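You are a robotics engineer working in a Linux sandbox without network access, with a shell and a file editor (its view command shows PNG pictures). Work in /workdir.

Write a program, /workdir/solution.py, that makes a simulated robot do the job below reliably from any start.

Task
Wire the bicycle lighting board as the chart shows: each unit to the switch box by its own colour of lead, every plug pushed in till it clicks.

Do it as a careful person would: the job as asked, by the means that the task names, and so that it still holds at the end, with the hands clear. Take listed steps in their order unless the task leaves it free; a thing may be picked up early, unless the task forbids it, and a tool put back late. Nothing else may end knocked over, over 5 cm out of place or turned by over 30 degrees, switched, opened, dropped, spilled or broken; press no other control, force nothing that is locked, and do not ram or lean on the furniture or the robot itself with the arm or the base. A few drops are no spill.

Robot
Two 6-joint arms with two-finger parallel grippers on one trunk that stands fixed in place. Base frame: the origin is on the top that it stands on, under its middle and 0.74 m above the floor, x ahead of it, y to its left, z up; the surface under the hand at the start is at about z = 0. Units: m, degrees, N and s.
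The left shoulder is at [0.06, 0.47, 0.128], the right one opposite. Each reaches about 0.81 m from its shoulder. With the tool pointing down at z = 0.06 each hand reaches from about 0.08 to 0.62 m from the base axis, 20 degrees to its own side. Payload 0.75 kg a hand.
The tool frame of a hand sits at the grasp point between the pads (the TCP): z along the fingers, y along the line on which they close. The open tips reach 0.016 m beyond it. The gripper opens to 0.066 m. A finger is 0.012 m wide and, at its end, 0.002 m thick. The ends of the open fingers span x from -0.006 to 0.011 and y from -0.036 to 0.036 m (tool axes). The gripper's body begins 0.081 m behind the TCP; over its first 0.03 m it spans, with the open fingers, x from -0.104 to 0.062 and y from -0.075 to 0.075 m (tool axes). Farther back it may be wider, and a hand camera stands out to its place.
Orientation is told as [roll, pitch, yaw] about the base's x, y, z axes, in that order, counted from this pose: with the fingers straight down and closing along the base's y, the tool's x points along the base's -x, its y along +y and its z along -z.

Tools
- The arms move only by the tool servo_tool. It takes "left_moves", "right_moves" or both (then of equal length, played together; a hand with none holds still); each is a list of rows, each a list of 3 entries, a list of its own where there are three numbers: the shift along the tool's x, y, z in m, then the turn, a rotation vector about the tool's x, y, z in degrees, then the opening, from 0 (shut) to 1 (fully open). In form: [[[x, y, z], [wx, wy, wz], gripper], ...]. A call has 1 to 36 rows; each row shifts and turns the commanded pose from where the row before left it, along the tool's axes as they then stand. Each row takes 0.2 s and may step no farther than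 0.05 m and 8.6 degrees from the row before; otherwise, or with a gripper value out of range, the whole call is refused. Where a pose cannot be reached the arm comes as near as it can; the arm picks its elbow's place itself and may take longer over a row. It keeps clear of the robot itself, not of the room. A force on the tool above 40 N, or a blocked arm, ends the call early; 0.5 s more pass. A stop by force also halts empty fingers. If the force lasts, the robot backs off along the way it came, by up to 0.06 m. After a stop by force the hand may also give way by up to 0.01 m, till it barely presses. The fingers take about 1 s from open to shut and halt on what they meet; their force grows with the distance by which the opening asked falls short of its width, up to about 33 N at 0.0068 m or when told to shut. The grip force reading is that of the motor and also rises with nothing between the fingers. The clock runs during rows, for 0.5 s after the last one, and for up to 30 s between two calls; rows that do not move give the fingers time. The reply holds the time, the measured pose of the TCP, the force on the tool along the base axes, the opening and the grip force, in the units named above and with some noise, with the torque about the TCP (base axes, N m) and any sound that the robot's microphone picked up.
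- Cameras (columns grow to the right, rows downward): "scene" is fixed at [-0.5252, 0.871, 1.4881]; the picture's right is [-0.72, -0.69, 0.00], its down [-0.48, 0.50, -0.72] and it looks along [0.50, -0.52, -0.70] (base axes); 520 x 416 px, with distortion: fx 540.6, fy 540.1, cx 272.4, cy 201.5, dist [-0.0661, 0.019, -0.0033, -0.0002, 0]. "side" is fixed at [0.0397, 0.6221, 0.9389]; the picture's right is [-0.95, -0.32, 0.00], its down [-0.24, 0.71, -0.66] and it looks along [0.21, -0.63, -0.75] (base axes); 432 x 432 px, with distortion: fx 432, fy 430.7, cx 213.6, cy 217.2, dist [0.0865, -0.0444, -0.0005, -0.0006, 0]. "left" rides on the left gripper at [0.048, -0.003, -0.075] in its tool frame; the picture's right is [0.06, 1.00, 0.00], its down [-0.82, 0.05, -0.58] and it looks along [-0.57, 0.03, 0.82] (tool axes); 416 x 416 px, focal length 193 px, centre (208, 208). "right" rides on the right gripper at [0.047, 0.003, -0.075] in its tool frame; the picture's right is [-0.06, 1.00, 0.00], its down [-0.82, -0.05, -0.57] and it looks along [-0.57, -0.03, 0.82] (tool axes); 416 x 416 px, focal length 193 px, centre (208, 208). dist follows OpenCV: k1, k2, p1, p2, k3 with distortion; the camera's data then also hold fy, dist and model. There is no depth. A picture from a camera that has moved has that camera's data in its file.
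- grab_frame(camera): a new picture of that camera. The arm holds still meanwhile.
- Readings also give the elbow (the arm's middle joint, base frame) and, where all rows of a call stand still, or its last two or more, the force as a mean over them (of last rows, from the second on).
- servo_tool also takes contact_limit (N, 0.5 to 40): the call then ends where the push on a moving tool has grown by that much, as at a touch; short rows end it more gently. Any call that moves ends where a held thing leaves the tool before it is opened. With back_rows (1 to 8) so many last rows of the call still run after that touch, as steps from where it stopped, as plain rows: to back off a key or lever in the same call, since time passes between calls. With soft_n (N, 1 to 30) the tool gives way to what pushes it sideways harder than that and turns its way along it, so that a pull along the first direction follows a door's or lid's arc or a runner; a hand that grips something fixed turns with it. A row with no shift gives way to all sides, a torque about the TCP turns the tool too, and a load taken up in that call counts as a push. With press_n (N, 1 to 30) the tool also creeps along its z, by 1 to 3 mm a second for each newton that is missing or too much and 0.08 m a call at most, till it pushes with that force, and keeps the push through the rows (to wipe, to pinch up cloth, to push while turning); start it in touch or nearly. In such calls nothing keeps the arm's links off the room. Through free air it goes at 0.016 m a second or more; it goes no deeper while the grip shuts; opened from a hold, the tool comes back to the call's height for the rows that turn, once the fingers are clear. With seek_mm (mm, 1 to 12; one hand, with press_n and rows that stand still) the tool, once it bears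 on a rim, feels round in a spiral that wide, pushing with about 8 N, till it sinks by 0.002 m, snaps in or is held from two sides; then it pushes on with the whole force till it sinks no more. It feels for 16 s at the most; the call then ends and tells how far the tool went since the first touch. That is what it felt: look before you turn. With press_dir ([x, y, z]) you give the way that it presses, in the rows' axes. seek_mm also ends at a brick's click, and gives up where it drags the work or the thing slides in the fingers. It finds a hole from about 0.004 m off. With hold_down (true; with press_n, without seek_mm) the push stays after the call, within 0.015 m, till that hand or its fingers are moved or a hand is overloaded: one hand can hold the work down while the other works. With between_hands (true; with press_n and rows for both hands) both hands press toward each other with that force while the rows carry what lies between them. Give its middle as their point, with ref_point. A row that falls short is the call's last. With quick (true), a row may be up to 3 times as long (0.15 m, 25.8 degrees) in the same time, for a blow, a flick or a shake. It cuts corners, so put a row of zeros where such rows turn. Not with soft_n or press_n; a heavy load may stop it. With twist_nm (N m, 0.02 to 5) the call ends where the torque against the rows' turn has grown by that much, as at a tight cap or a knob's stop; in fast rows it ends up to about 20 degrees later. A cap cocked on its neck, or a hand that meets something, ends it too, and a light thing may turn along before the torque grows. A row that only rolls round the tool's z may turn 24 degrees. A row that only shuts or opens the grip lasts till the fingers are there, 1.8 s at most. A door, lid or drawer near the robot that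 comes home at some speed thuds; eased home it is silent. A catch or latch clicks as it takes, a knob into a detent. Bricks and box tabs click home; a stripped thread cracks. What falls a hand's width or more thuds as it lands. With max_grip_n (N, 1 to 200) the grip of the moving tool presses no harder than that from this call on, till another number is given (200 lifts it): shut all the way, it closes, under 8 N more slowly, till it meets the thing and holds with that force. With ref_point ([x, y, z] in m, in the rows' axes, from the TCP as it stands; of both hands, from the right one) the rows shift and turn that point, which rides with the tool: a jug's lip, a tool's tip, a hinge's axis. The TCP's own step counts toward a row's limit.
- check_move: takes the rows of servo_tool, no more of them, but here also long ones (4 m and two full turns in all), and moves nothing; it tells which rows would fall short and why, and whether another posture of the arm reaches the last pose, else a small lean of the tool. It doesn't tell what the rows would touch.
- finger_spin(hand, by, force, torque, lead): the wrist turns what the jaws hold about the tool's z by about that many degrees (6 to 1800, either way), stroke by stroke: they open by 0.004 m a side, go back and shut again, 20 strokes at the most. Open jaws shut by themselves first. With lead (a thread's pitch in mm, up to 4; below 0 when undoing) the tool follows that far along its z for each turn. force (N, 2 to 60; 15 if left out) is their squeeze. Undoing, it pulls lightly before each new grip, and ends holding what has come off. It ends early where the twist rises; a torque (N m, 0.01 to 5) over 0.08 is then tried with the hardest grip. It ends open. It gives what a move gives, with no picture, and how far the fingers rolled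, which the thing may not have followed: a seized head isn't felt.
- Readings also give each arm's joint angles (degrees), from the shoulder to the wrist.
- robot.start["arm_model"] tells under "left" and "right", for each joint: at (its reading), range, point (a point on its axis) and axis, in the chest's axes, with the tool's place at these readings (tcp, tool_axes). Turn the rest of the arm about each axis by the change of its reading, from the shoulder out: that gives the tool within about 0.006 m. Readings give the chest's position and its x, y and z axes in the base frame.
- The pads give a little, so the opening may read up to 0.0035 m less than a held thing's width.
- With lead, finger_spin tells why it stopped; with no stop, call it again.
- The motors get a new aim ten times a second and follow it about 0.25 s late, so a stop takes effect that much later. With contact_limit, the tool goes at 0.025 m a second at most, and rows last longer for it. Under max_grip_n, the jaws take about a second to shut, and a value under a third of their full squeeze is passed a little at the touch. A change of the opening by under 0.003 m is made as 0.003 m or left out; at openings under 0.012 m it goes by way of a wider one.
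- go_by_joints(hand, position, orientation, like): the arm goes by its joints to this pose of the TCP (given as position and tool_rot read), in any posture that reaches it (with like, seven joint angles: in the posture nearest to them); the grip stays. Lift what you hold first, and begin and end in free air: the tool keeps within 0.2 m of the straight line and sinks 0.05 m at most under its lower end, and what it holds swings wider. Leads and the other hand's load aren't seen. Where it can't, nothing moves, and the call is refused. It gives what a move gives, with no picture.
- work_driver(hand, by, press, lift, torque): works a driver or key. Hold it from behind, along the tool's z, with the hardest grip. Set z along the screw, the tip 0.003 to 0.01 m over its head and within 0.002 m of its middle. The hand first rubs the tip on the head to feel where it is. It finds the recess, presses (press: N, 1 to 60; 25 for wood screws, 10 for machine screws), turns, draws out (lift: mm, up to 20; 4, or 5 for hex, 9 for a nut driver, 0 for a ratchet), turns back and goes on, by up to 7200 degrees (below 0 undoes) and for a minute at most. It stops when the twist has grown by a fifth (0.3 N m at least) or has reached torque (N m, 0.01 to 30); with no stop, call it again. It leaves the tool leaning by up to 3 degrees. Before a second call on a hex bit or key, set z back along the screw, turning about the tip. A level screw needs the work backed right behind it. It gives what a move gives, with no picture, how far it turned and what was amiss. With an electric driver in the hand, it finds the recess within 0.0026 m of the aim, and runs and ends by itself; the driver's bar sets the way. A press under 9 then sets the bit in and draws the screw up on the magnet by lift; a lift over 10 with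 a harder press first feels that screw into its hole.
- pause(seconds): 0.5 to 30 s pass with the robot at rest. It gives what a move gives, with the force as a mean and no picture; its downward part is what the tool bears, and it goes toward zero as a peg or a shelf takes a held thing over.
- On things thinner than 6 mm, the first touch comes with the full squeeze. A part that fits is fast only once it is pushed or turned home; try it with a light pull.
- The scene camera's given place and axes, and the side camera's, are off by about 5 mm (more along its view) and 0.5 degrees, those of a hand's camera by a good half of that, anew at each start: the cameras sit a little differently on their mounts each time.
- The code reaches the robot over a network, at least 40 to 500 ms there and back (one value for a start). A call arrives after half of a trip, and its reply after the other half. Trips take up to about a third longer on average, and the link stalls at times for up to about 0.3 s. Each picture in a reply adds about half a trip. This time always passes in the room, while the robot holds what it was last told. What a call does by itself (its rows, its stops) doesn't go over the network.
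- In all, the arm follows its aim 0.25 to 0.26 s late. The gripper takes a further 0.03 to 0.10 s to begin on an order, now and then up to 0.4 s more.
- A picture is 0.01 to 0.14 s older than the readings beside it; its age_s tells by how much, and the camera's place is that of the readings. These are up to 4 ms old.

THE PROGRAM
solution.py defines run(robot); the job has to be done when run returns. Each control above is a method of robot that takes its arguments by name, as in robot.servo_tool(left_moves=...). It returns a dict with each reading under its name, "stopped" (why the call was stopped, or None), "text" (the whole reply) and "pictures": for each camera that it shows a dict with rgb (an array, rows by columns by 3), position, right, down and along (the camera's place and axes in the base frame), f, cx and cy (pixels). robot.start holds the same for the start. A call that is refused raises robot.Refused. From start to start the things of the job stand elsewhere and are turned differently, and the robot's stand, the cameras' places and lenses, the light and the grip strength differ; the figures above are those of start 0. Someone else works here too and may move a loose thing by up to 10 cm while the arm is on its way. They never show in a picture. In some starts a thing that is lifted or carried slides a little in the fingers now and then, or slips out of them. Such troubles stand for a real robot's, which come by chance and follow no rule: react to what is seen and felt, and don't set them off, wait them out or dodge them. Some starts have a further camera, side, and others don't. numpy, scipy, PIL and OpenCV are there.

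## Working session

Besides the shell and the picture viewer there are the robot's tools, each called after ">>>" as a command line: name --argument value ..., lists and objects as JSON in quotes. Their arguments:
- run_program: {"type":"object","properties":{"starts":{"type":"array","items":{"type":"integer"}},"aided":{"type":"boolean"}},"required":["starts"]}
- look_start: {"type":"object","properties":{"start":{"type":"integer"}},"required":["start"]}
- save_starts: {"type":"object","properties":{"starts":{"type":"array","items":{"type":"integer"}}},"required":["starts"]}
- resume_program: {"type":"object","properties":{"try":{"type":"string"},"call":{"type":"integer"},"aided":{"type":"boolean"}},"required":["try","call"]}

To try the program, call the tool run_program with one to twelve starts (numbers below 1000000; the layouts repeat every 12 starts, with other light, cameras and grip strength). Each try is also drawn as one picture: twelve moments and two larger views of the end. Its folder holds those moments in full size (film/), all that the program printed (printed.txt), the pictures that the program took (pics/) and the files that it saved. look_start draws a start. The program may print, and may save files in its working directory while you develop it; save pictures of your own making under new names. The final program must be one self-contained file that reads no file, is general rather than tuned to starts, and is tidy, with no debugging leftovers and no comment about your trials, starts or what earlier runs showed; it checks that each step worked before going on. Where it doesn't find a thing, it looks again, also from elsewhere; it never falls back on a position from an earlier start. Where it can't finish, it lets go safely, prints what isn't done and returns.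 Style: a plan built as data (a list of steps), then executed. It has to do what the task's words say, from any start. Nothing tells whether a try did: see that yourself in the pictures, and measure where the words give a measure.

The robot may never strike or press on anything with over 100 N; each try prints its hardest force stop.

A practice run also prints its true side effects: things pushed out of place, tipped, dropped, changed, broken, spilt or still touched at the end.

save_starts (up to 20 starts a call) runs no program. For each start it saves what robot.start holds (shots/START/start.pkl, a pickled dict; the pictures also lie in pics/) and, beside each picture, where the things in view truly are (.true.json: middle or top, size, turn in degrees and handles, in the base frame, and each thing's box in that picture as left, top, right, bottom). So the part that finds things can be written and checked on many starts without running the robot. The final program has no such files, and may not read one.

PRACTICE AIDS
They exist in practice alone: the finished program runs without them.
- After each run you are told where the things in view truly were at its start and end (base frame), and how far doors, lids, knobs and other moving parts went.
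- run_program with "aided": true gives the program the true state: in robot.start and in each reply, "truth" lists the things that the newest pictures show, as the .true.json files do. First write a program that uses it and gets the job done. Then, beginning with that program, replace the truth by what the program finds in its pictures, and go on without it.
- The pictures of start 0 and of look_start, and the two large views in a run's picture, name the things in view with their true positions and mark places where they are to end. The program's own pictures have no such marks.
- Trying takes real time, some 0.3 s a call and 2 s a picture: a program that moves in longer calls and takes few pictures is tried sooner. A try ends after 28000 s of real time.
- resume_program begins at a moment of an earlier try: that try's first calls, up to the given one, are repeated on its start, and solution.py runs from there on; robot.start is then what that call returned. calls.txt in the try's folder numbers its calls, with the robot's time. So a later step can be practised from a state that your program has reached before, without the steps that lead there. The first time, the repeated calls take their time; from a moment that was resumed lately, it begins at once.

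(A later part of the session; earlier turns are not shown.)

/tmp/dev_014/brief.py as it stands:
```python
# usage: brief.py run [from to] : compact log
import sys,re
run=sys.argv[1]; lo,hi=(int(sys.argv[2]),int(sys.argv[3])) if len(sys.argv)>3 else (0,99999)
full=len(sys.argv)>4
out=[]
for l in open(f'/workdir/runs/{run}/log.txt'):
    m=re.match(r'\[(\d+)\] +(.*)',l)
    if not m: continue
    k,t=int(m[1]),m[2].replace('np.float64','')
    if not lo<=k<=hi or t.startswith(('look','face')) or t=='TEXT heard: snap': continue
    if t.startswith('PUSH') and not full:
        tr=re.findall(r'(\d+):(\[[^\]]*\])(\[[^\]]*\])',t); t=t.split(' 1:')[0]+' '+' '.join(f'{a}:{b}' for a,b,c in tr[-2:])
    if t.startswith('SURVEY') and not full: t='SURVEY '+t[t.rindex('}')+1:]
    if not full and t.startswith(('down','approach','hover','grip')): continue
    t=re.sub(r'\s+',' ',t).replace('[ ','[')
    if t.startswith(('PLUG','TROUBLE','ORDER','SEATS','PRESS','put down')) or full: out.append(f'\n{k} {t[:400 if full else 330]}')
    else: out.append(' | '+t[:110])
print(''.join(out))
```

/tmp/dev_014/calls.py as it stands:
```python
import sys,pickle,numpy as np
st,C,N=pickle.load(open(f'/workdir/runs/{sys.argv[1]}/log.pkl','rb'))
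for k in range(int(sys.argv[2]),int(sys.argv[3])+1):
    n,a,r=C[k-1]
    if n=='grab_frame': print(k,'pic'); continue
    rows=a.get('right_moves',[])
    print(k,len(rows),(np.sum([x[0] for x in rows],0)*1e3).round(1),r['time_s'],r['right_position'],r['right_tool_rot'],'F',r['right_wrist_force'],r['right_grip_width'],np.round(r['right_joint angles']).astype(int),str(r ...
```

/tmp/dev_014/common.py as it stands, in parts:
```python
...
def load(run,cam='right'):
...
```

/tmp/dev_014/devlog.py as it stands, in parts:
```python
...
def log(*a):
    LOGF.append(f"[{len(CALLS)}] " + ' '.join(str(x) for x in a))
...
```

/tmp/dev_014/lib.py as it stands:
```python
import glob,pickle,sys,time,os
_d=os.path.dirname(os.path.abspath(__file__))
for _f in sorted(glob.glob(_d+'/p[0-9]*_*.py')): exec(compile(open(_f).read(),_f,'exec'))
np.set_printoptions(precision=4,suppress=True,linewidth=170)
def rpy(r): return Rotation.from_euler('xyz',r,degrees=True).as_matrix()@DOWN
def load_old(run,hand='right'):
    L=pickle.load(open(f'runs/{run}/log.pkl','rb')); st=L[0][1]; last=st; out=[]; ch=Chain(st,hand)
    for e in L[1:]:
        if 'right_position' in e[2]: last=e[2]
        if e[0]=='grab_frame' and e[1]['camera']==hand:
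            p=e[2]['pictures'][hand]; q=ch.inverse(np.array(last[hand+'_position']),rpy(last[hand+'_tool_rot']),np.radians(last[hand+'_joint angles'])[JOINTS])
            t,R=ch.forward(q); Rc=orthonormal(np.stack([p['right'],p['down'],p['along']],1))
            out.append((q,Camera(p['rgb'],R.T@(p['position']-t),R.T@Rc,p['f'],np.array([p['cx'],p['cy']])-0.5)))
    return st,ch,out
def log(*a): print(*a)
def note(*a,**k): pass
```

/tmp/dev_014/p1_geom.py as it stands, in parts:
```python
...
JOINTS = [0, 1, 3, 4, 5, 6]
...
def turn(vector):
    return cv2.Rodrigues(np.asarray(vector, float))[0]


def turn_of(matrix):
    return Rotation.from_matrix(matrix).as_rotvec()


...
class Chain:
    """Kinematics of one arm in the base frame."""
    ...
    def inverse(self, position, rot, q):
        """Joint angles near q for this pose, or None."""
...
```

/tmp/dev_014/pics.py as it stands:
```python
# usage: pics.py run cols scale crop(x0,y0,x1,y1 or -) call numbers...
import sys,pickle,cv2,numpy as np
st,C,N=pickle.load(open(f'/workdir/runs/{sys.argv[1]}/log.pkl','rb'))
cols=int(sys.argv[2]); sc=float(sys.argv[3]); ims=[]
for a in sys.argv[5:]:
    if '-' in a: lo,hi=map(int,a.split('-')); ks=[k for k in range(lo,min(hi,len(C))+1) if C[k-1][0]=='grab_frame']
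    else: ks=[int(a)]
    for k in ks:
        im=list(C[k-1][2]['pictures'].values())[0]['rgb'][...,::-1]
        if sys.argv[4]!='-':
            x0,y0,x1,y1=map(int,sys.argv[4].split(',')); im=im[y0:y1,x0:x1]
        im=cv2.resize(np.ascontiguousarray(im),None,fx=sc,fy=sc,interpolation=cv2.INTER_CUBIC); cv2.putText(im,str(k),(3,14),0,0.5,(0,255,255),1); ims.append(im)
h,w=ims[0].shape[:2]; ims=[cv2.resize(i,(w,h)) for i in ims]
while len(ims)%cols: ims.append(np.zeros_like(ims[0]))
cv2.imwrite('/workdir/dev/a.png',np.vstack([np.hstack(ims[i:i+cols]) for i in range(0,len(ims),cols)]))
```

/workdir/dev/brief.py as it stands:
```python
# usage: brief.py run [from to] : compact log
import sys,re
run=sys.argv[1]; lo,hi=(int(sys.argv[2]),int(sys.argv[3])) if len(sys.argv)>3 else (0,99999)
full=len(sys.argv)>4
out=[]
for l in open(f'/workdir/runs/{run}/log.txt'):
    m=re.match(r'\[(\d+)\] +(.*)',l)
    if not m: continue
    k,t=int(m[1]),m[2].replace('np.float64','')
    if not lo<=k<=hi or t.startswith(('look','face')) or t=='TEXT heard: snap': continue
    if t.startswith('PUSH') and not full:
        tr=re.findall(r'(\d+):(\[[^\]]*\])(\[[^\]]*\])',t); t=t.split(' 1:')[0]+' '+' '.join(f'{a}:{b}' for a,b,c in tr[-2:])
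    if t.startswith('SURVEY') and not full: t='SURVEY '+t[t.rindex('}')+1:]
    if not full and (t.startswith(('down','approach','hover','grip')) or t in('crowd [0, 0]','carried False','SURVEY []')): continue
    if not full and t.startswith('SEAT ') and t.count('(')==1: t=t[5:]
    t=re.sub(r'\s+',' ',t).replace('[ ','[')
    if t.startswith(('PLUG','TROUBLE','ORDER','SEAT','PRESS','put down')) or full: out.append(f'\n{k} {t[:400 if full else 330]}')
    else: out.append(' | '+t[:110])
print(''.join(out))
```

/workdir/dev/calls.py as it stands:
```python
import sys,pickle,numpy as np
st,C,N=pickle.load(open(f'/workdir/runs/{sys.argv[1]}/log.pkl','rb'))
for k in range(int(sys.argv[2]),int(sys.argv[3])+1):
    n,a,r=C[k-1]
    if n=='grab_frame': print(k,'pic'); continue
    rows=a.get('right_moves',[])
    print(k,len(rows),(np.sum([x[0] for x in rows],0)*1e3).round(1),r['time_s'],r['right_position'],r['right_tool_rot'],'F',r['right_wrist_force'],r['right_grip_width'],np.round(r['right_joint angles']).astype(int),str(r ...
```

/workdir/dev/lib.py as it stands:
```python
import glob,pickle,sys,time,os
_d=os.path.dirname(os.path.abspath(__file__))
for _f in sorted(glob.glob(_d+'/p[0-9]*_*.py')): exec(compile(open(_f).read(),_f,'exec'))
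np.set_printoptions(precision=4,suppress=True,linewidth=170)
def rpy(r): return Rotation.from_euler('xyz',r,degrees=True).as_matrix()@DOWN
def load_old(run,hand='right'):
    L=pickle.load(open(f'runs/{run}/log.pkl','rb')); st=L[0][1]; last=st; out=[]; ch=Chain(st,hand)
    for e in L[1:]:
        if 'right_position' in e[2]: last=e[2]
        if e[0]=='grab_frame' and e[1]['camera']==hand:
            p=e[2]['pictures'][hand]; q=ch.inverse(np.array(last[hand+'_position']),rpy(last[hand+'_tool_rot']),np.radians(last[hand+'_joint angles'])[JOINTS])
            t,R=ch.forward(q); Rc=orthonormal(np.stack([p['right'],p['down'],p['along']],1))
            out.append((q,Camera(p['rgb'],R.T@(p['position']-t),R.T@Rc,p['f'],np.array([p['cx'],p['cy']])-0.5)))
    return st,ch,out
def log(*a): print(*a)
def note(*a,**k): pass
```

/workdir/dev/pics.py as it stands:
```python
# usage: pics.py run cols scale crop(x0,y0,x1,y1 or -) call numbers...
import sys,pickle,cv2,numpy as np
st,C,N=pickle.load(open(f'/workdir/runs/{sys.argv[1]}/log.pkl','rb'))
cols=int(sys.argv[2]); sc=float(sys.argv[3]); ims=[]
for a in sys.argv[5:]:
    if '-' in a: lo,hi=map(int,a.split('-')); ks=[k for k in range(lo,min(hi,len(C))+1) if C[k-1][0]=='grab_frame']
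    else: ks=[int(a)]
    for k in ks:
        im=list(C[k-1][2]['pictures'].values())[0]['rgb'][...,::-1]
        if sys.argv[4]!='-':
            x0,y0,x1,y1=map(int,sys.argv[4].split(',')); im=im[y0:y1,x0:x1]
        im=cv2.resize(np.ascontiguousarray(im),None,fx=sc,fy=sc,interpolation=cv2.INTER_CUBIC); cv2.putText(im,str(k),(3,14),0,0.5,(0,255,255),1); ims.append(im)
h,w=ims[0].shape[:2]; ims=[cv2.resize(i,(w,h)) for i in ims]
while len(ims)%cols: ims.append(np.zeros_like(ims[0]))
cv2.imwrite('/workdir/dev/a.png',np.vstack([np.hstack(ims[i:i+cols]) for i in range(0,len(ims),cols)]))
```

View /workdir/runs/015_start23/film.png

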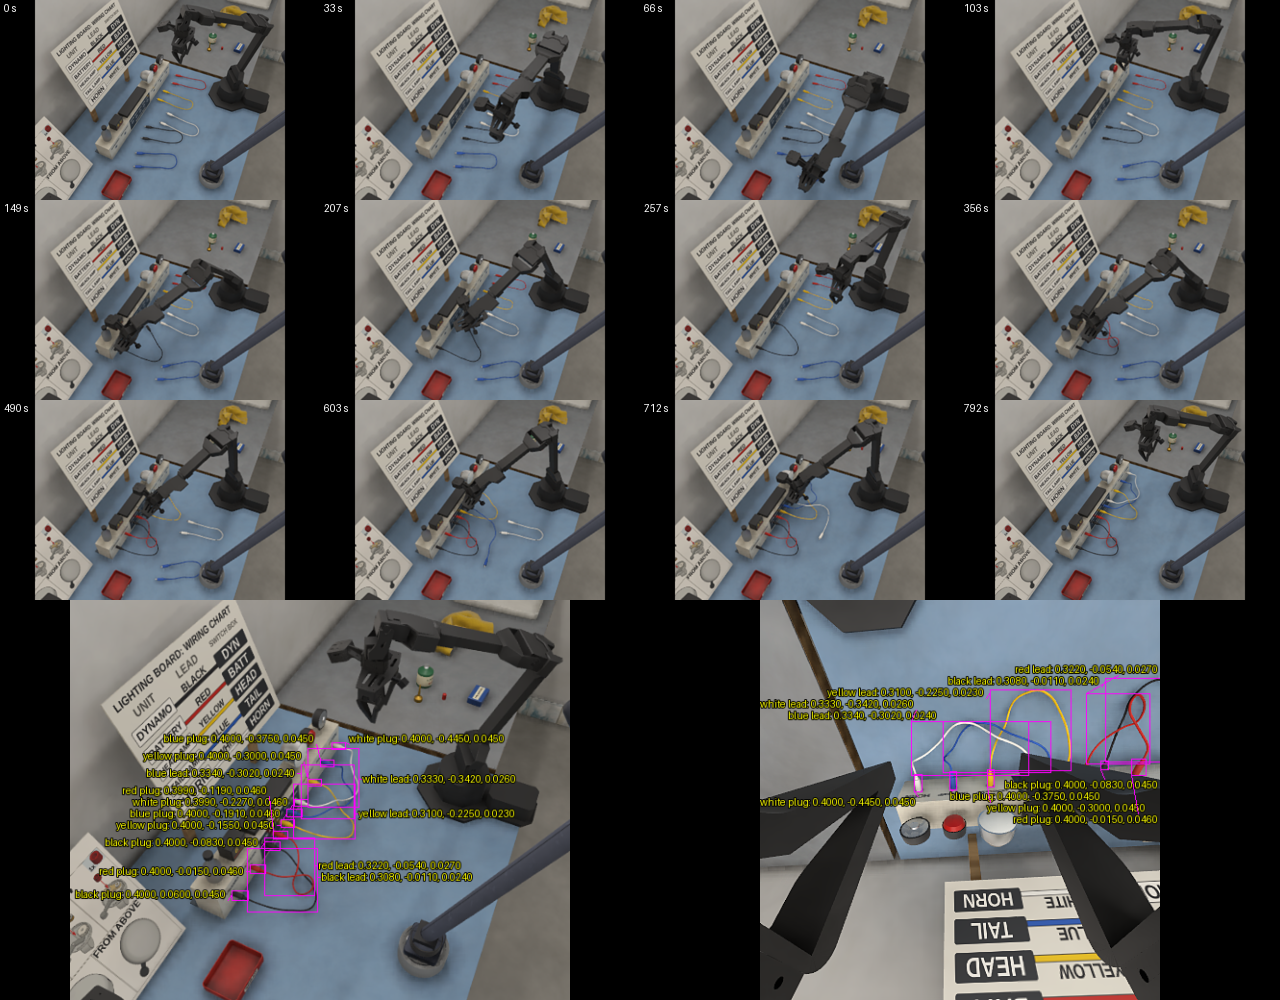

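```bash
cd /workdir; python3 dev/brief.py 015_start24 127 260 full | grep -v "crowd" | cut -c1-520;  python3 dev/calls.py 015_start24 146 160;  python3 dev/calls.py 015_start24 174 188
```

```text
127 PLUG red BATTERY
131 hover red [-113. -216.] -63 [-0.2 0.7] 0 0.53
138 down [0.5 -0.8 1.2] [0.9 0.6 10.2] aside [0. 0. 0.] [-62. 20. 0.]
140 grip 0.0107 [-2.8 -0. 14.9] 20.1
142 in hand [-0.4 -1.2] -4.7 0.5 0.0107
143 carried True
144 in hand [-0.3 -1.2] -5.5 0.42 0.0107
148 approach BATTERY [-0.1 0.2 2.6]
159 TEXT stopped in row 4 (right hand): the arm was blocked; the commanded pose is now the measured one
159 PUSH False 6.5 1:[1.4 -0.5 -5.1][-7 -11 -1] 3:[1.6 -0.3 -4.6][0 7 -4] 5:[1.6 -0.2 -4.1][0 10 -6] 7:[1.4 0.3 -3.6][-2 11 -3] 9:[1.5 1.2 -2.7][-5 7 -4] 11:[5.6 -0.2 0.3][-6 5 -6] 13:[6.1 -0. 2.2][-20 -13 -6] 15:[6. 0.2 2.1][-24 -17 0] 17:[6.2 0.4 1.9][-27 -16 5] 19:[6.3 0.3 1.7][-22 -5 9] 22:[6.8 0.6 2.4][3 5 2]
164 SEAT BATT [(0.0, 0.65)]
168 SEAT BATTERY [(5.5, 0.6), (5.0, 0.62), (5.0, 0.57)]
174 PRESS BATTERY 0.005000000000000001 0.0041
185 TEXT stopped in row 4 (right hand): the arm was blocked; the commanded pose is now the measured one
185 PUSH False 5.5 1:[5.1 -0.5 -2.7][-1 1 0] 3:[5.1 -0.7 -2.1][-5 -4 -3] 5:[4.9 -0.9 -2.1][-6 -1 -3] 7:[5. -0.8 -1.9][-8 -1 -4] 9:[5.1 -0.8 -1.7][-2 10 -3] 11:[5.3 -0.7 -1.4][-7 7 -4] 13:[5.3 -0.7 -1.2][-14 -1 -4] 15:[5.2 -0.7 -0.8][-17 -5 -4] 17:[5.3 -0.6 -0.5][-18 -3 -4] 19:[5.4 -0.6 0.2][-22 -6 -2] 22:[5.5 0.1 1.3][4 7 1]
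194 SEAT BATTERY [(5.0, 0.59), (5.5, 0.6), (5.0, 0.59)]
200 PRESS BATTERY 0.005000000000000001 0.0044
211 TEXT stopped in row 4 (right hand): the arm was blocked; the commanded pose is now the measured one
211 PUSH False 6.9 1:[5.9 1.2 -0.7][-6 -8 -3] 3:[6. 1.1 -0.7][0 5 -2] 5:[6. 1. -0.7][-3 5 -2] 7:[6.1 0.9 -0.5][-3 9 -2] 9:[6.1 1. -0.5][-5 11 -2] 11:[6.2 1.1 -0.3][-8 4 -4] 13:[6.1 1. -0.2][-8 8 -3] 15:[6.1 1.1 0.1][-9 11 -3] 17:[6.2 0.8 0.8][-16 0 -4] 19:[6.6 0.9 3.1][-22 -7 -4] 22:[6.9 2.5 3.8][-1 -4 -1]
220 SEAT BATTERY [(6.0, 0.6), (6.5, 0.62), (6.0, 0.6)]
226 PRESS BATTERY 0.006 0.0033
237 TEXT stopped in row 4 (right hand): the arm was blocked; the commanded pose is now the measured one
237 PUSH False 5.3 1:[4.2 0. -3.6][-2 0 -2] 3:[4.7 0.2 -1. ][-2 4 -6] 5:[5.6 0.7 0. ][-5 2 -6] 7:[5.7 1. 0.5][-4 4 -3] 9:[5.8 0.7 0.7][-11 -1 -3] 11:[5.9 0.9 1. ][-14 -5 0] 13:[6. 1. 1.2][-17 -9 2] 15:[5.9 1.8 1.8][-22 -12 1] 17:[6.1 2. 1.7][-22 -10 2] 19:[6. 2.1 1.4][-18 4 8] 22:[5.3 2.6 1.7][2 6 1]
246 SEAT BATTERY [(3.0, 0.26), (5.5, 0.04), (8.5, 0.24)]
246 TROUBLE no plug is in BATTERY
260 SURVEY {'black': [(-46, 175, -17)], 'red': [(-29, 136, 41)], 'yellow': [(-109, -100, -9), (-116, -163, -13)], 'blue': [(-135, 236, 0), (-128, 173, -1)], 'white': [(-139, -35, 15), (-226, 25, 22)]} []
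260 ORDER ['red', 'yellow', 'blue', 'black', 'white']
260 PLUG red BATTERY
146 4 [-6.   1.9  0.6] 212.5 [0.3717, -0.0102, 0.06] [0.1, -21.2, -0.5] F [-4.6, -8.9, -0.9] 0.0107 [ 62  38   0  68 -21  65  70] None
147 3 [-8.   1.5 -6.1] 213.8 [0.3768, -0.0107, 0.0619] [0.7, -21.0, -0.6] F [-2.0, -3.9, -0.8] 0.0107 [ 62  38   0  68 -20  65  69] None
148 2 [-3.9 -0.3  1.3] 214.9 [0.3815, -0.0105, 0.0653] [1.1, -21.5, -0.9] F [-4.1, -8.5, -0.5] 0.0107 [ 62  38   0  67 -20  65  69] None
149 4 [-0.1 -3.9 12.1] 216.4 [0.3832, -0.0108, 0.0578] [0.1, -20.9, -0.7] F [-7.4, -10.7, -0.9] 0.0107 [ 61  39   0  66 -20  66  69] None
150 4 [-14.5  -2.2 -11.5] 217.9 [0.3834, -0.0108, 0.0584] [0.1, -20.8, -0.5] F [-0.2, 6.7, -3.8] 0.0107 [ 61  39   0  66 -20  66  68] None
151 4 [-9.5 -2.5 -3.8] 219.4 [0.3834, -0.0106, 0.0588] [0.3, -20.9, -0.7] F [-0.2, 10.1, -5.5] 0.0107 [ 61  39   0  66 -20  66  69] None
152 4 [-6.7 -3.4  0.7] 220.9 [0.3832, -0.0101, 0.0593] [0.6, -20.9, -1.0] F [-2.5, 11.2, -2.7] 0.0107 [ 61  39   0  66 -20  66  69] None
153 4 [-5.8 -3.7  1.5] 222.4 [0.3832, -0.0094, 0.0602] [0.6, -21.0, -0.6] F [-5.4, 6.8, -3.6] 0.0107 [ 61  39   0  66 -20  66  69] None
154 4 [-6.  -3.8  1.7] 223.9 [0.3873, -0.0109, 0.063] [1.0, -21.3, -0.9] F [-6.4, 4.6, -5.7] 0.0107 [ 61  38   0  66 -20  65  68] None
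155 4 [-8.2 -4.1  7.4] 225.4 [0.3879, -0.0108, 0.0651] [0.9, -21.0, -0.8] F [-19.6, -13.1, -5.9] 0.0104 [ 61  38   0  66 -20  66  68] None
156 4 [-2.2 -3.2  8.7] 226.9 [0.3878, -0.0105, 0.065] [0.9, -21.0, -1.0] F [-24.4, -16.8, 0.0] 0.0107 [ 61  39   0  66 -20  66  68] None
157 4 [-1.8 -5.6  7. ] 228.4 [0.388, -0.0102, 0.0648] [0.9, -21.0, -1.2] F [-26.6, -16.5, 5.2] 0.0107 [ 61  39   0  66 -20  66  68] None
158 4 [-4.5 -5.   3.9] 229.9 [0.3881, -0.0102, 0.0646] [1.0, -21.0, -1.4] F [-21.7, -5.0, 8.6] 0.0107 [ 61  39   0  65 -20  66  68] None
159 4 [-8.  -6.3  4. ] 231.6 [0.3886, -0.0099, 0.0652] [1.1, -21.1, -1.5] F [3.1, 5.4, 1.6] 0.0107 [ 61  39   0  65 -20  66  69] stopped in row 4 (right hand): the arm w
160 2 [ 1.5  0.1 -1.5] 232.7 [0.3886, -0.01, 0.0652] [1.0, -21.3, -1.5] F [5.3, 8.9, 1.5] 0.0107 [ 61  39   0  66 -20  66  69] None
174 1 [0. 0. 0.] 252.2 [0.3712, -0.0111, 0.0536] [0.6, -21.0, -0.5] F [-2.5, -4.7, 1.8] 0.0041 [ 62  38   0  70 -20  64  70] None
175 4 [-6.4 -2.5 -2.9] 253.7 [0.3712, -0.0112, 0.0534] [0.4, -21.0, -0.2] F [-1.1, 1.2, -0.1] 0.0041 [ 62  38   0  70 -20  64  70] None
176 4 [-8.9 -3.2 -1.8] 255.2 [0.3713, -0.0114, 0.054] [0.3, -21.0, -0.2] F [-5.0, -3.5, -3.0] 0.0041 [ 62  38   0  70 -20  64  70] None
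177 4 [-8.1 -2.7 -1.4] 256.7 [0.3711, -0.0113, 0.054] [0.5, -21.0, -0.6] F [-6.2, -1.4, -2.7] 0.0041 [ 62  38   0  70 -20  64  70] None
178 4 [-6.8 -3.4 -0.4] 258.2 [0.3712, -0.0114, 0.0542] [0.4, -21.0, -0.3] F [-8.2, -0.9, -4.5] 0.0041 [ 62  38   0  70 -20  64  70] None
179 4 [-6.3 -3.5  1.1] 259.6 [0.3712, -0.0113, 0.0544] [0.5, -21.1, -0.5] F [-2.1, 9.8, -2.8] 0.0041 [ 62  38   0  70 -21  64  70] None
180 4 [-5.4 -3.4  1.7] 261.1 [0.3715, -0.0112, 0.0547] [0.5, -21.1, -0.5] F [-7.0, 7.3, -3.6] 0.0041 [ 62  38   0  70 -21  64  70] None
181 4 [-6.  -3.6  1.9] 262.7 [0.3715, -0.0113, 0.0549] [0.5, -21.1, -0.4] F [-13.8, -1.1, -4.5] 0.0041 [ 62  38   0  70 -21  64  70] None
182 4 [-5.4 -3.8  2.7] 264.2 [0.3714, -0.0114, 0.0553] [0.3, -21.1, -0.2] F [-16.6, -4.6, -4.5] 0.0041 [ 62  38   0  70 -20  64  70] None
183 4 [-6.  -2.7  2. ] 265.7 [0.3715, -0.0113, 0.0556] [0.4, -21.0, -0.3] F [-18.2, -3.2, -3.6] 0.0041 [ 62  37   0  70 -20  64  70] None
184 4 [-6.1 -3.5  2.4] 267.2 [0.3716, -0.011, 0.0563] [0.6, -21.1, -0.7] F [-21.7, -6.5, -1.9] 0.0041 [ 62  37   0  70 -20  64  70] None
185 4 [-7.9 -5.8  4.4] 268.6 [0.3717, -0.0104, 0.0573] [0.7, -21.2, -0.7] F [3.6, 6.8, 1.0] 0.0041 [ 62  37   0  69 -21  64  70] stopped in row 4 (right hand): the arm w
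186 2 [ 1.6 -0.  -1.3] 269.8 [0.3717, -0.0104, 0.0573] [0.7, -21.3, -0.6] F [0.1, -1.1, -1.1] 0.0041 [ 62  37   0  69 -21  64  70] None
187 1 [0. 0. 0.] 270.9 [0.3716, -0.0105, 0.0572] [0.7, -21.3, -0.6] F [1.4, 3.1, 0.1] 0.0207 [ 62  37   0  69 -21  64  70] None
188 4 [ -5.3   1.3 -46.8] 272.4 [0.3569, -0.0121, 0.0888] [0.2, -21.1, -0.3] F [1.4, 1.8, -4.9] 0.0207 [ 64  34   0  69 -20  68  70] None
```

```bash
cd /workdir; grep -h "PUSH" runs/01[345]_start*/log.txt | wc -l; python3 - <<'E'
import glob,re
for f in sorted(glob.glob('/workdir/runs/01[345]_start*/log.txt')):
    out=[];name=None
    for l in open(f):
        m=re.search(r'approach ([A-Z ]+) \[',l) or re.search(r'PRESS ([A-Z ]+) ',l)
        if m: name=m[1]
        if 'blocked' in l: out.append('B')
        if 'PUSH' in l:
            tr=re.findall(r'(\d+):\[([^\]]*)\]\[([^\]]*)\]',l)
            out.append(f"{name}:{'+' if 'True' in l else '-'}{tr[-1][0]}({tr[-2][2].split()[0] if len(tr)>1 else ''})")
    print(f.split('/')[-2],' '.join(out))
E
```

```text
76
013_start13 BATTERY:+19(-17)
013_start14 
013_start18 BATTERY:-21(-20)
014_start12 HEAD:+17(-19) HEADLAMP:+15(-20) TAIL LAMP:+13(-14) TAIL:-28(-25) TAIL:+17(-15) DYNAMO:+15(-18) DYN:+15(-18) BATTERY:+19(-19) BATT:+19(-18) TAIL LAMP:+15(-14) TAIL:-28(-27) TAIL:-28(-29) TAIL:-28(-29) HORN UNIT:+13(-22) HORN:+15(-14)
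014_start14 DYNAMO:+19(-22) DYN:+15(-11) BATTERY:+17(-16) BATT:+15(-18) HORN UNIT:+13(-18) HORN:+11(-17) HEAD:+13(-17) HEADLAMP:+13(-16) TAIL LAMP:+15(-12) TAIL:+13(-17)
014_start18 DYNAMO:+19(-14) DYN:+19(-20) BATTERY:+17(-13) BATT:-28(-25) BATT:-28(-33) BATT:-28(-35) BATT:-28(-33) HEAD:+17(-18) HEADLAMP:+17(-17) TAIL LAMP:+13(-21) TAIL:+13(-17) HORN UNIT:+13(-13) HORN:+15(-19) BATT:+19(-14)
015_start23 B DYNAMO:-19(-16) DYNAMO:+19(-8) DYN:+19(-21) BATT:+17(-17) BATTERY:+17(-18) HEAD:+15(-14) HEADLAMP:+15(-20) TAIL:+13(-19) TAIL LAMP:+11(-14) HORN:+25(-23) HORN UNIT:+11(-15)
015_start24 BATT:+13(-17) B BATTERY:-22(-22) B BATTERY:-22(-22) B BATTERY:-22(-22) B BATTERY:-22(-18) BATTERY:-25(-19) B BATTERY:-25(-23) B BATTERY:-25(-25) BATTERY:-22(-16) BATTERY:+22(-23) HEAD:+15(-18) HEADLAMP:+17(-17) TAIL:+15(-21) TAIL LAMP:+15(-17)
015_start26 DYNAMO:+15(-9) DYN:+15(-20) BATT:+15(-18) BATTERY:+17(-15) HORN UNIT:+13(-13) HORN:+15(-18) HEAD:+15(-9) HEADLAMP:+15(-12) TAIL:+15(-17) TAIL LAMP:+13(-13)
```

```bash
cd /workdir; cat > dev/t20.py <<'E'
from mosaic import *
for run in ['015_start24','015_start23','013_start18','014_start18']:
    st,C,N=pickle.load(open(f'/workdir/runs/{run}/log.pkl','rb'))
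    ch=Chain(st,'right'); P,R=np.array(st['right_position']),rpy(st['right_tool_rot']); prev=None; best=(0,)
    for k,(n,a,r) in enumerate(C,1):
        if n!='servo_tool': continue
        for sh,w,g in a['right_moves']:
            P=P+R@np.array(sh); R=R@turn(np.radians(w))
        p,rot=np.array(r['right_position']),rpy(r['right_tool_rot']); q=np.radians(r['right_joint angles'])[JOINTS]
        qa=ch.inverse(P,R,q); qm=ch.inverse(p,rot,q)
        cur=(round(np.linalg.norm(P-p)*1e3,1),round(np.degrees(np.linalg.norm(turn_of(rot.T@R))),1),np.degrees(qa-qm).round(1))
        if r['stopped']:
            print(run,k,r['stopped'][:60],'prev',prev,'now',cur); P,R=p,rot
        elif cur[0]>best[0]: best=cur
        prev=cur
    print('  largest unstopped',best)
E
python3 dev/t20.py; grep -rl "press_n" dev/*.py | head
```

```text
015_start24 159 stopped in row 4 (right hand): the arm was blocked; the comm prev (np.float64(68.7), np.float64(5.3), array([-6.4,  0.4, -0.6, -2.3, -1.5, -0.7])) now (np.float64(79.2), np.float64(6.1), array([-7.4,  0.6, -0.6, -2.5, -1.6, -0.8]))
015_start24 185 stopped in row 4 (right hand): the arm was blocked; the comm prev (np.float64(71.6), np.float64(6.4), array([-6.5, -0.6, -1. , -2.5, -0.8, -0.1])) now (np.float64(81.8), np.float64(7.1), array([-7.5, -0.4, -1. , -2.8, -0.9, -0.3]))
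015_start24 211 stopped in row 4 (right hand): the arm was blocked; the comm prev (np.float64(70.5), np.float64(6.6), array([-6.4, -0.7, -0.7, -2.5, -0.8,  0.4])) now (np.float64(80.7), np.float64(7.1), array([-7.4, -0.1, -0.2, -3. , -0.8,  0.1]))
015_start24 237 stopped in row 4 (right hand): the arm was blocked; the comm prev (np.float64(72.0), np.float64(5.9), array([-6.8,  0.5, -0.2, -2.2, -0.7, -0.5])) now (np.float64(83.2), np.float64(6.7), array([-7.9,  0.5, -0.2, -2.4, -0.7, -0.7]))
015_start24 349 stopped in row 3 (right hand): the arm was blocked; the comm prev (np.float64(78.9), np.float64(6.9), array([-7.3,  0.6, -0.1, -2.7, -1. ,  0.2])) now (np.float64(89.2), np.float64(7.5), array([-8.3,  0.7, -0.4, -2.7, -0.9, -0.4]))
015_start24 469 stopped in row 3 (right hand): the arm was blocked; the comm prev (np.float64(78.7), np.float64(6.9), array([-7.3,  1.3, -1. , -2.5, -0.8,  0. ])) now (np.float64(90.0), np.float64(7.4), array([-8.4,  1.6, -1.1, -2.6, -0.6, -0.6]))
  largest unstopped (np.float64(78.9), np.float64(6.9), array([-7.3,  0.6, -0.1, -2.7, -1. ,  0.2]))
015_start23 116 stopped in row 4 (right hand): the arm was blocked; the comm prev (np.float64(80.8), np.float64(7.2), array([-6.7, -1.7,  0.4, -2. , -1.5,  0.2])) now (np.float64(88.0), np.float64(7.5), array([-7.4, -1.4,  0.1, -2.2, -1.6, -0. ]))
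  largest unstopped (np.float64(86.7), np.float64(7.9), array([-7.2, -1.5, -0.1, -2.3, -0.2,  0.6]))
  largest unstopped (np.float64(71.4), np.float64(6.4), array([-7. ,  0.1, -0.8, -1.6, -0.3, -0. ]))
014_start18 292 stopped in row 3 (right hand): the force on the tool passed  prev (np.float64(58.6), np.float64(6.2), array([-6. , -0.2, -1.5, -2.1, -2.4,  0.2])) now (np.float64(65.6), np.float64(6.9), array([-6.7, -0.2, -1.7, -2.6, -2.7,  0.3]))
014_start18 316 stopped in row 4 (right hand): the force on the tool passed  prev (np.float64(58.9), np.float64(5.9), array([-6. ,  0.1, -1.5, -2.8, -2.1,  0.3])) now (np.float64(65.9), np.float64(6.6), array([-6.6,  0.1, -1.7, -3.1, -2.3,  0.4]))
  largest unstopped (np.float64(87.4), np.float64(7.9), array([-7.2, -2.1, -0.2, -1.8, -1. ,  0.3]))
dev/e3.py
```

```bash
cd /workdir; grep -n "press_n" -B8 -A6 dev/e3.py | head -50; head -3 runs/015_start24/calls.txt | cut -c1-200; sed -n 176,186p runs/015_start24/calls.txt | cut -c1-100
cat > solution.py <<'E'
import numpy as np
def show(tag, r):
    extra=[l for l in r['text'].split('\n') if l and not l.startswith(('time_s','left','right','chest','stops so far'))]
    print(tag, r['time_s'], r['right_position'], r['right_tool_rot'], r['right_wrist_force'], r['right_grip_width'], ' | '.join(extra)[:250])
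def run(robot):
    show('start', robot.start)
    d=[-0.934,0,0.358]
    for n in (15, 22, 28):
        r=robot.servo_tool(right_moves=[[[0,0,0],[0,0,0],0]]*10, press_n=n, press_dir=d)
        show(n, r)
        if 'snap' in r['text']: break
E
```

```text
56-        bias = np.zeros(3)
57-        for F in np.arange(0, 22, 1.5):
58-            if 'click' in hand.reply['text']: break
59-            bias[1:] -= 0.7 * at()[1:]
60-            hand.move((socket + bias + [at()[0] + 0.001, 0, 0] - rot @ tip, rot), push=np.array([F, 0, 0.]), wait=2)
61-            show(f'push {F} {(bias*1e3).round(1)}')
62-    else:
63-        d = hand.pose()[1].T @ [1, 0, 0]
64:        hand.still(3, press_n=18, seek_mm=4, press_dir=d.tolist()); show('seek')
65-    cam = hand.look(); note('pushed', cam=cam.__dict__, pose=hand.pose(), tip=tip)
66-    pos, now = hand.pose()
67-    hand.move((pos - [0.002, 0, 0], now), push=np.zeros(3)) if mode == 'A' else hand.move((pos - [0.012, 0, 0], now))
68-    log('unloaded', at() * 1e3, hand.reply['right_wrist_force'])
69-    hand.still(1, 0.024)
70-    log('open', at() * 1e3, hand.reply['right_wrist_force'])
1 2.8 s servo_tool
2 3.0 s grab_frame
3 4.6 s grab_frame
176 255.2 s servo_tool
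177 256.7 s servo_tool
178 258.2 s servo_tool
179 259.6 s servo_tool
180 261.1 s servo_tool
181 262.7 s servo_tool
182 264.2 s servo_tool
183 265.7 s servo_tool
184 267.2 s servo_tool
185 268.6 s servo_tool
186 269.8 s servo_tool
```

>>> resume_program --try "015_start24" --call 155

```text
start 24: the program ran to its end; ended at 232 s after 3 calls; force stops 2, the hardest at 40 N; side effects: light red lead b is still touched; picture: runs/016_start24/film.png
truly, at the start (base frame, m): blue lead middle [0.184, 0.035, 0.004]; blue plug middle [0.279, 0.079, 0.006], turned 98.0 degrees; blue plug middle [0.286, 0.015, 0.006], turned 98.0 degrees; black lead middle [0.263, 0.034, 0.003]; black plug middle [0.367, 0.021, 0.006], turned 65.0 degrees; black plug middle [0.34, -0.037, 0.006], turned 65.0 degrees; white lead middle [0.237, -0.114, 0.003]; white plug middle [0.338, -0.141, 0.006], turned 57.0 degrees; white plug middle [0.303, -0.195, 0.006], turned 57.0 degrees; yellow lead middle [0.202, -0.274, 0.003]; yellow plug middle [0.305, -0.254, 0.006], turned 83.0 degrees; yellow plug middle [0.297, -0.318, 0.006], turned 83.0 degrees; red lead middle [0.261, -0.452, 0.003]; red plug middle [0.359, -0.419, 0.006], turned 91.0 degrees; red plug middle [0.36, -0.483, 0.006], turned 91.0 degrees; bell leaflet middle [0.572, 0.37, 0.133], turned -90.0 degrees
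truly, at the end (base frame, m): blue lead middle [0.183, 0.048, 0.004]; blue plug middle [0.278, 0.081, 0.006], turned 90.0 degrees; blue plug middle [0.285, 0.018, 0.006], turned 89.0 degrees; black lead middle [0.213, 0.035, 0.003]; black plug middle [0.367, 0.02, 0.006], turned 74.0 degrees; black plug middle [0.182, -0.054, 0.006], turned 68.0 degrees; white lead middle [0.146, -0.205, 0.003]; white plug middle [0.187, -0.13, 0.006], turned 112.0 degrees; white plug middle [0.274, -0.19, 0.006], turned 104.0 degrees; yellow lead middle [0.202, -0.273, 0.003]; yellow plug middle [0.305, -0.254, 0.006], turned 83.0 degrees; yellow plug middle [0.297, -0.318, 0.006], turned 78.0 degrees; red lead middle [0.32, -0.057, 0.02]; red plug middle [0.4, -0.119, 0.045], turned 90.0 degrees; red plug middle [0.395, -0.013, 0.04], turned 97.0 degrees; scrap tray middle [0.328, 0.2, 0.013], turned -90.0 degrees
start 225.4 [0.3882, -0.0107, 0.0651] [0.9, -21.0, -0.8] [-20.0, -13.7, -7.1] 0.0104 
15 228.1 [0.3883, -0.0105, 0.0653] [0.6, -20.9, -0.9] [-22.8, -16.0, -5.5] 0.0107 
22 229.9 [0.3882, -0.0097, 0.0661] [0.1, -20.6, -1.2] [2.4, 5.3, 3.6] 0.0107 stopped in row 6 (right hand): the force on the tool passed its limit at 40 N (the readings are from after the stop); the commanded pose is now the measured one
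28 232.0 [0.3915, -0.0085, 0.056] [-1.8, -18.1, -2.1] [3.3, 8.6, 4.3] 0.0111 stopped in row 7 (right hand): the force on the tool passed its limit at 40 N (the readings are from after the stop); the commanded pose is now the measured one
```

```bash
cd /workdir; cat > dev/t21.py <<'E'
import glob,re,sys
import numpy as np
rows=[]
for f in sorted(sum([glob.glob(f'/workdir/runs/{a}/log.txt') for a in sys.argv[1:]],[])):
    name=None;ih=None
    for l in open(f):
        m=re.search(r'approach ([A-Z ]+) \[',l)
        if m: name=m[1]
        if 'PRESS' in l: name=None
        m=re.search(r'in hand \[([^\]]*)\] (\S+) (\S+) (\S+)',l)
        if m: ih=(float(m[1].split()[0]),float(m[2]),float(m[3]))
        if 'PUSH' in l and name:
            tr=[(int(a),np.array(b.split(),float),np.array(c.split(),float)) for a,b,c in re.findall(r'(\d+):\[([^\]]*)\]\[([^\]]*)\]',l)]
            ok='True' in l
            rows.append((name,tr[-1][0],f"{f.split('/')[-2][-7:]:8}{name:10}{'+' if ok else '-'}{tr[-1][0]:3d} ahead {ih[0]:4.1f} rise {ih[1]:5.1f} pre {tr[-2][1]} F {tr[-2][2]} post {tr[-1][1]}"))
for r in sorted(rows,key=lambda r:(r[0] in('DYNAMO','BATTERY','DYN','BATT'),r[1])): print(r[2].replace('. ',' ').replace('  ',' '))
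E
python3 dev/t21.py '014_*' '015_*'; python3 dev/pics.py 015_start24 4 1.5 108,60,308,260 142 144 162 166 173 199 225 240; 
```

```text
start14 HORN   + 11 ahead 1.4 rise  0.8 pre [ 4.9 -0.4 -0.3] F [-17 -7  4.] post [ 8.3 -0.2 -0.3]
start23 TAIL LAMP + 11 ahead -0.6 rise -4.9 pre [ 7.9 0.2 -0.7] F [-14 -2 -1.] post [10.3 0.3 -0.7]
start23 HORN UNIT + 11 ahead 0.4 rise -0.2 pre [ 7.6 0.2 -0.7] F [-15 -1  0.] post [ 9.7 0.2 -1 ]
start12 TAIL LAMP + 13 ahead 0.3 rise -3.8 pre [ 7  0.1 -0.7] F [-14 -3 -1.] post [ 8.7 0.2 -0.8]
start12 HORN UNIT + 13 ahead 0.2 rise -1.5 pre [ 6.8 0.1 -1.3] F [-22 -2 -2.] post [ 9.3 -0.3 0.2]
start14 HORN UNIT + 13 ahead 0.2 rise -0.6 pre [ 5.8 0 -0 ] F [-18 -1  3.] post [ 9.3 -0  0.2]
start14 HEAD   + 13 ahead 1.5 rise -0.7 pre [ 5.5 -0.1 -0.9] F [-17 -6  2.] post [ 9.9 -0.1 -0.6]
start14 HEADLAMP + 13 ahead 2.5 rise -0.6 pre [ 4.9 -0.3 -0.1] F [-16 -3  4.] post [ 8 -0.3 -0.4]
start14 TAIL   + 13 ahead 3.0 rise -4.1 pre [ 4.5 0.1 -0.5] F [-17 -7  4.] post [ 8.4 -0 -0.2]
start18 TAIL LAMP + 13 ahead 1.2 rise -3.0 pre [ 4 -0 -0.7] F [-21 -3 -1.] post [ 8 -0  1.6]
start18 TAIL   + 13 ahead -1.5 rise -3.6 pre [ 5.8 0.7 -0.2] F [-17 -6  2.] post [9.2 0.5 0.1]
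start18 HORN UNIT + 13 ahead -0.4 rise -1.2 pre [ 8.8 -0.3 0.2] F [-13  0 -4.] post [10.6 -0.3 0.4]
start23 TAIL   + 13 ahead 1.8 rise -4.4 pre [ 4.1 0.4 -0.4] F [-19 -9  2.] post [7.7 0.1 0.3]
start26 HORN UNIT + 13 ahead 1.0 rise -1.2 pre [ 6.8 0.5 -1.3] F [-13 -1 -1.] post [9.6 0.2 0.2]
start26 TAIL LAMP + 13 ahead 3.4 rise -1.9 pre [ 5.6 0.1 -0.5] F [-13 -2 -4.] post [ 7.7 0.1 -0.4]
start12 HEADLAMP + 15 ahead -1.6 rise -1.2 pre [ 7.1 0.2 -0.2] F [-20 -4  1.] post [10.7 -0 -0.1]
start12 TAIL LAMP + 15 ahead -0.4 rise -3.6 pre [ 7.4 0 -0 ] F [-14 -2 -1.] post [ 9.1 -0.1 -0.1]
start12 HORN   + 15 ahead -0.7 rise  3.2 pre [10 -0.4 -0.4] F [-14 -4 -4.] post [11.4 -0.5 -0.4]
start14 TAIL LAMP + 15 ahead 1.1 rise -5.4 pre [ 8.9 -0.1 -0 ] F [-12 -2 -1.] post [10.3 -0.1 -0.1]
start18 HORN   + 15 ahead -1.3 rise -1.0 pre [6.3 0.5 0.1] F [-19 -5  3.] post [9.3 0.5 0.3]
start23 HEAD   + 15 ahead 0.0 rise  0.7 pre [ 5.3 0.6 -0.8] F [-14 -1 -2.] post [ 9.8 0.2 -0 ]
start23 HEADLAMP + 15 ahead -0.9 rise -2.2 pre [ 6.2 0.3 -0.6] F [-20 -4  1.] post [10.2 0.1 1.7]
start24 HEAD   + 15 ahead 0.2 rise -0.3 pre [ 6.1 0.4 -1.2] F [-18 -7  0.] post [10.4 -0.1 -0.5]
start24 TAIL   + 15 ahead 0.5 rise -3.9 pre [ 5  0.6 -0.3] F [-21 -8  0.] post [9.1 0.2 0.1]
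start24 TAIL LAMP + 15 ahead 1.6 rise -2.4 pre [ 3.7 0.3 -0.3] F [-17 -1  0.] post [7.8 0.3 1.1]
start26 HORN   + 15 ahead 2.9 rise -1.4 pre [ 4 -0 -0.5] F [-18 -6 -5.] post [8.4 0.1 1.3]
start26 HEAD   + 15 ahead 4.1 rise  5.1 pre [ 4.6 0.2 -1 ] F [-9 1 1.] post [ 8.6 -0.2 0.4]
start26 HEADLAMP + 15 ahead 0.8 rise -2.7 pre [ 7.5 -0.2 -0.6] F [-12 -3  0.] post [10 -0.1 -0.6]
start26 TAIL   + 15 ahead 2.2 rise -3.3 pre [ 4.6 0.1 -0.1] F [-17 -5  4.] post [ 8.4 -0.1 -0 ]
start12 HEAD   + 17 ahead 0.0 rise  0.3 pre [ 8.2 -0.3 0.7] F [-19 -6 -3.] post [10.1 0  0.7]
start18 HEAD   + 17 ahead -0.8 rise -0.3 pre [ 6  0.9 -0.1] F [-18 -5  1.] post [9.9 0.6 0.8]
start18 HEADLAMP + 17 ahead 0.4 rise  0.8 pre [4.5 0.3 0.2] F [-17 -1  0.] post [8.4 0.1 1.7]
start24 HEADLAMP + 17 ahead -0.4 rise -2.5 pre [ 6.9 0.4 -0.9] F [-17 -2 -5.] post [11.1 0.1 1.4]
start23 HORN   + 25 ahead 0.3 rise  0.1 pre [7.8 0.4 0.6] F [-23 -4 -4.] post [10.4 0.7 0.7]
start12 TAIL   - 28 ahead 3.3 rise -2.7 pre [ 4.8 -0.3 -0.5] F [-25 -2  2.] post [ 5.6 -0.3 -0.2]
start12 TAIL   - 28 ahead -0.1 rise -11.1 pre [ 6.6 -0.4 0.1] F [-27 -4  1.] post [ 7.1 -0.4 0.2]
start24 BATT   + 13 ahead 0.3 rise -0.6 pre [ 4.7 0.4 -0.4] F [-17 -8  0.] post [9.3 0.2 0.4]
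start12 DYNAMO  + 15 ahead 0.5 rise -4.1 pre [ 4.6 -0.3 -0.5] F [-18 -10  4.] post [ 9 -0.2 -1 ]
start12 DYN    + 15 ahead 0.6 rise -3.9 pre [ 4.8 -0.2 -0.5] F [-18 -7  2.] post [ 9 -0.4 -0.6]
start14 DYN    + 15 ahead 2.1 rise -4.7 pre [ 5.8 -0.2 -0.4] F [-11 -2 -2.] post [ 8.2 -0.5 -0.2]
start14 BATT   + 15 ahead 3.6 rise -2.5 pre [ 3.5 -0.1 -0.2] F [-18 -7  2.] post [ 7.8 -0.1 -0.4]
start26 DYNAMO  + 15 ahead 2.0 rise -3.6 pre [ 5  0.8 -2.2] F [-9 7 1.] post [ 9.2 0.1 -1.2]
start26 DYN    + 15 ahead 1.2 rise -4.4 pre [ 5.2 0.1 -0 ] F [-20 -11  2.] post [ 9.7 -0  0 ]
start26 BATT   + 15 ahead 2.3 rise -1.3 pre [ 5.1 0.2 -0.7] F [-18 -8 -5.] post [ 9.8 -0  0.8]
start14 BATTERY  + 17 ahead 1.4 rise -3.9 pre [ 4.7 0 -1 ] F [-16 -2 -7.] post [ 9.2 -0.5 3 ]
start18 BATTERY  + 17 ahead -1.7 rise -0.2 pre [ 4.6 1 -0.6] F [-13  5 -5.] post [9.2 0.4 0.8]
start23 BATT   + 17 ahead 2.5 rise -0.5 pre [4.4 0.7 0.7] F [-17 -1 -1.] post [8.2 0.7 1.1]
start23 BATTERY  + 17 ahead -3.1 rise -5.5 pre [7.8 0.9 0.4] F [-18 -6 -6.] post [11.6 0.6 1 ]
start26 BATTERY  + 17 ahead 0.6 rise -4.5 pre [ 6.5 0.1 -0.6] F [-15 -1 -5.] post [11.1 -0.3 1.5]
start12 BATTERY  + 19 ahead -0.3 rise -4.3 pre [ 5.6 -0.3 1.5] F [-19 -7  7.] post [10.2 -0.3 -0.3]
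start12 BATT   + 19 ahead 0.6 rise  1.4 pre [ 8.9 -0.3 0.7] F [-18 -6 -6.] post [10.3 -0.5 0.7]
start14 DYNAMO  + 19 ahead 2.2 rise -3.0 pre [ 5.5 -0.1 -0.2] F [-22 -13 -6.] post [ 9.6 -0.6 1.6]
start18 DYNAMO  + 19 ahead 0.3 rise -3.9 pre [ 5  1.1 -0 ] F [-14  4 -5.] post [9.3 0.6 2.5]
start18 DYN    + 19 ahead 1.3 rise -2.3 pre [3.2 0.9 0.1] F [-20 -7 -3.] post [7.4 0.4 0.9]
start18 BATT   + 19 ahead -0.0 rise -0.8 pre [ 5.5 1 -0.2] F [-14  2 -2.] post [9.7 0.2 2 ]
start23 DYNAMO  - 19 ahead 0.8 rise -3.8 pre [4.3 0.6 0.8] F [-16  0 -4.] post [ 4.4 -0.4 1.3]
start23 DYN    + 19 ahead -0.2 rise -5.4 pre [ 4.9 0.8 -0.4] F [-21 -8 -3.] post [9 0.4 0.8]
start24 BATTERY  - 22 ahead -0.3 rise -5.5 pre [6.3 0.3 1.7] F [-22 -5  9.] post [6.8 0.6 2.4]
start24 BATTERY  - 22 ahead 5.0 rise -2.3 pre [3.3 1.3 2.2] F [-16  0  2.] post [12.9 0.3 8.4]
start24 BATTERY  + 22 ahead 0.4 rise 11.1 pre [5.4 0.1 0.6] F [-23 -9  1.] post [ 9.2 -0.5 0.5]
start24 BATTERY  - 25 ahead 1.2 rise 11.0 pre [7 0.9 3.7] F [-19  0  7.] post [22.4 -5.7 5.1]
start24 BATTERY  - 25 ahead 2.1 rise  0.2 pre [4.5 0.3 0.1] F [-23 -6  6.] post [6.5 0.6 1.7]
start24 BATTERY  - 25 ahead 4.1 rise -4.9 pre [7.3 0.2 3.9] F [-25 -11  8.] post [9.4 0.4 4.6]
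start18 BATT   - 28 ahead 3.1 rise -4.8 pre [6.4 1 1.1] F [-25 -6 -3.] post [8.4 1.4 1.9]Traceback (most recent call last):
  File "/workdir/dev/pics.py", line 9, in <module>
    im=list(C[k-1][2]['pictures'].values())[0]['rgb'][...,::-1]
       ~~~~~~~~~~~~~~~~~~~~~~~~~~~~~~~~~~~~^^^
IndexError: list index out of range
```

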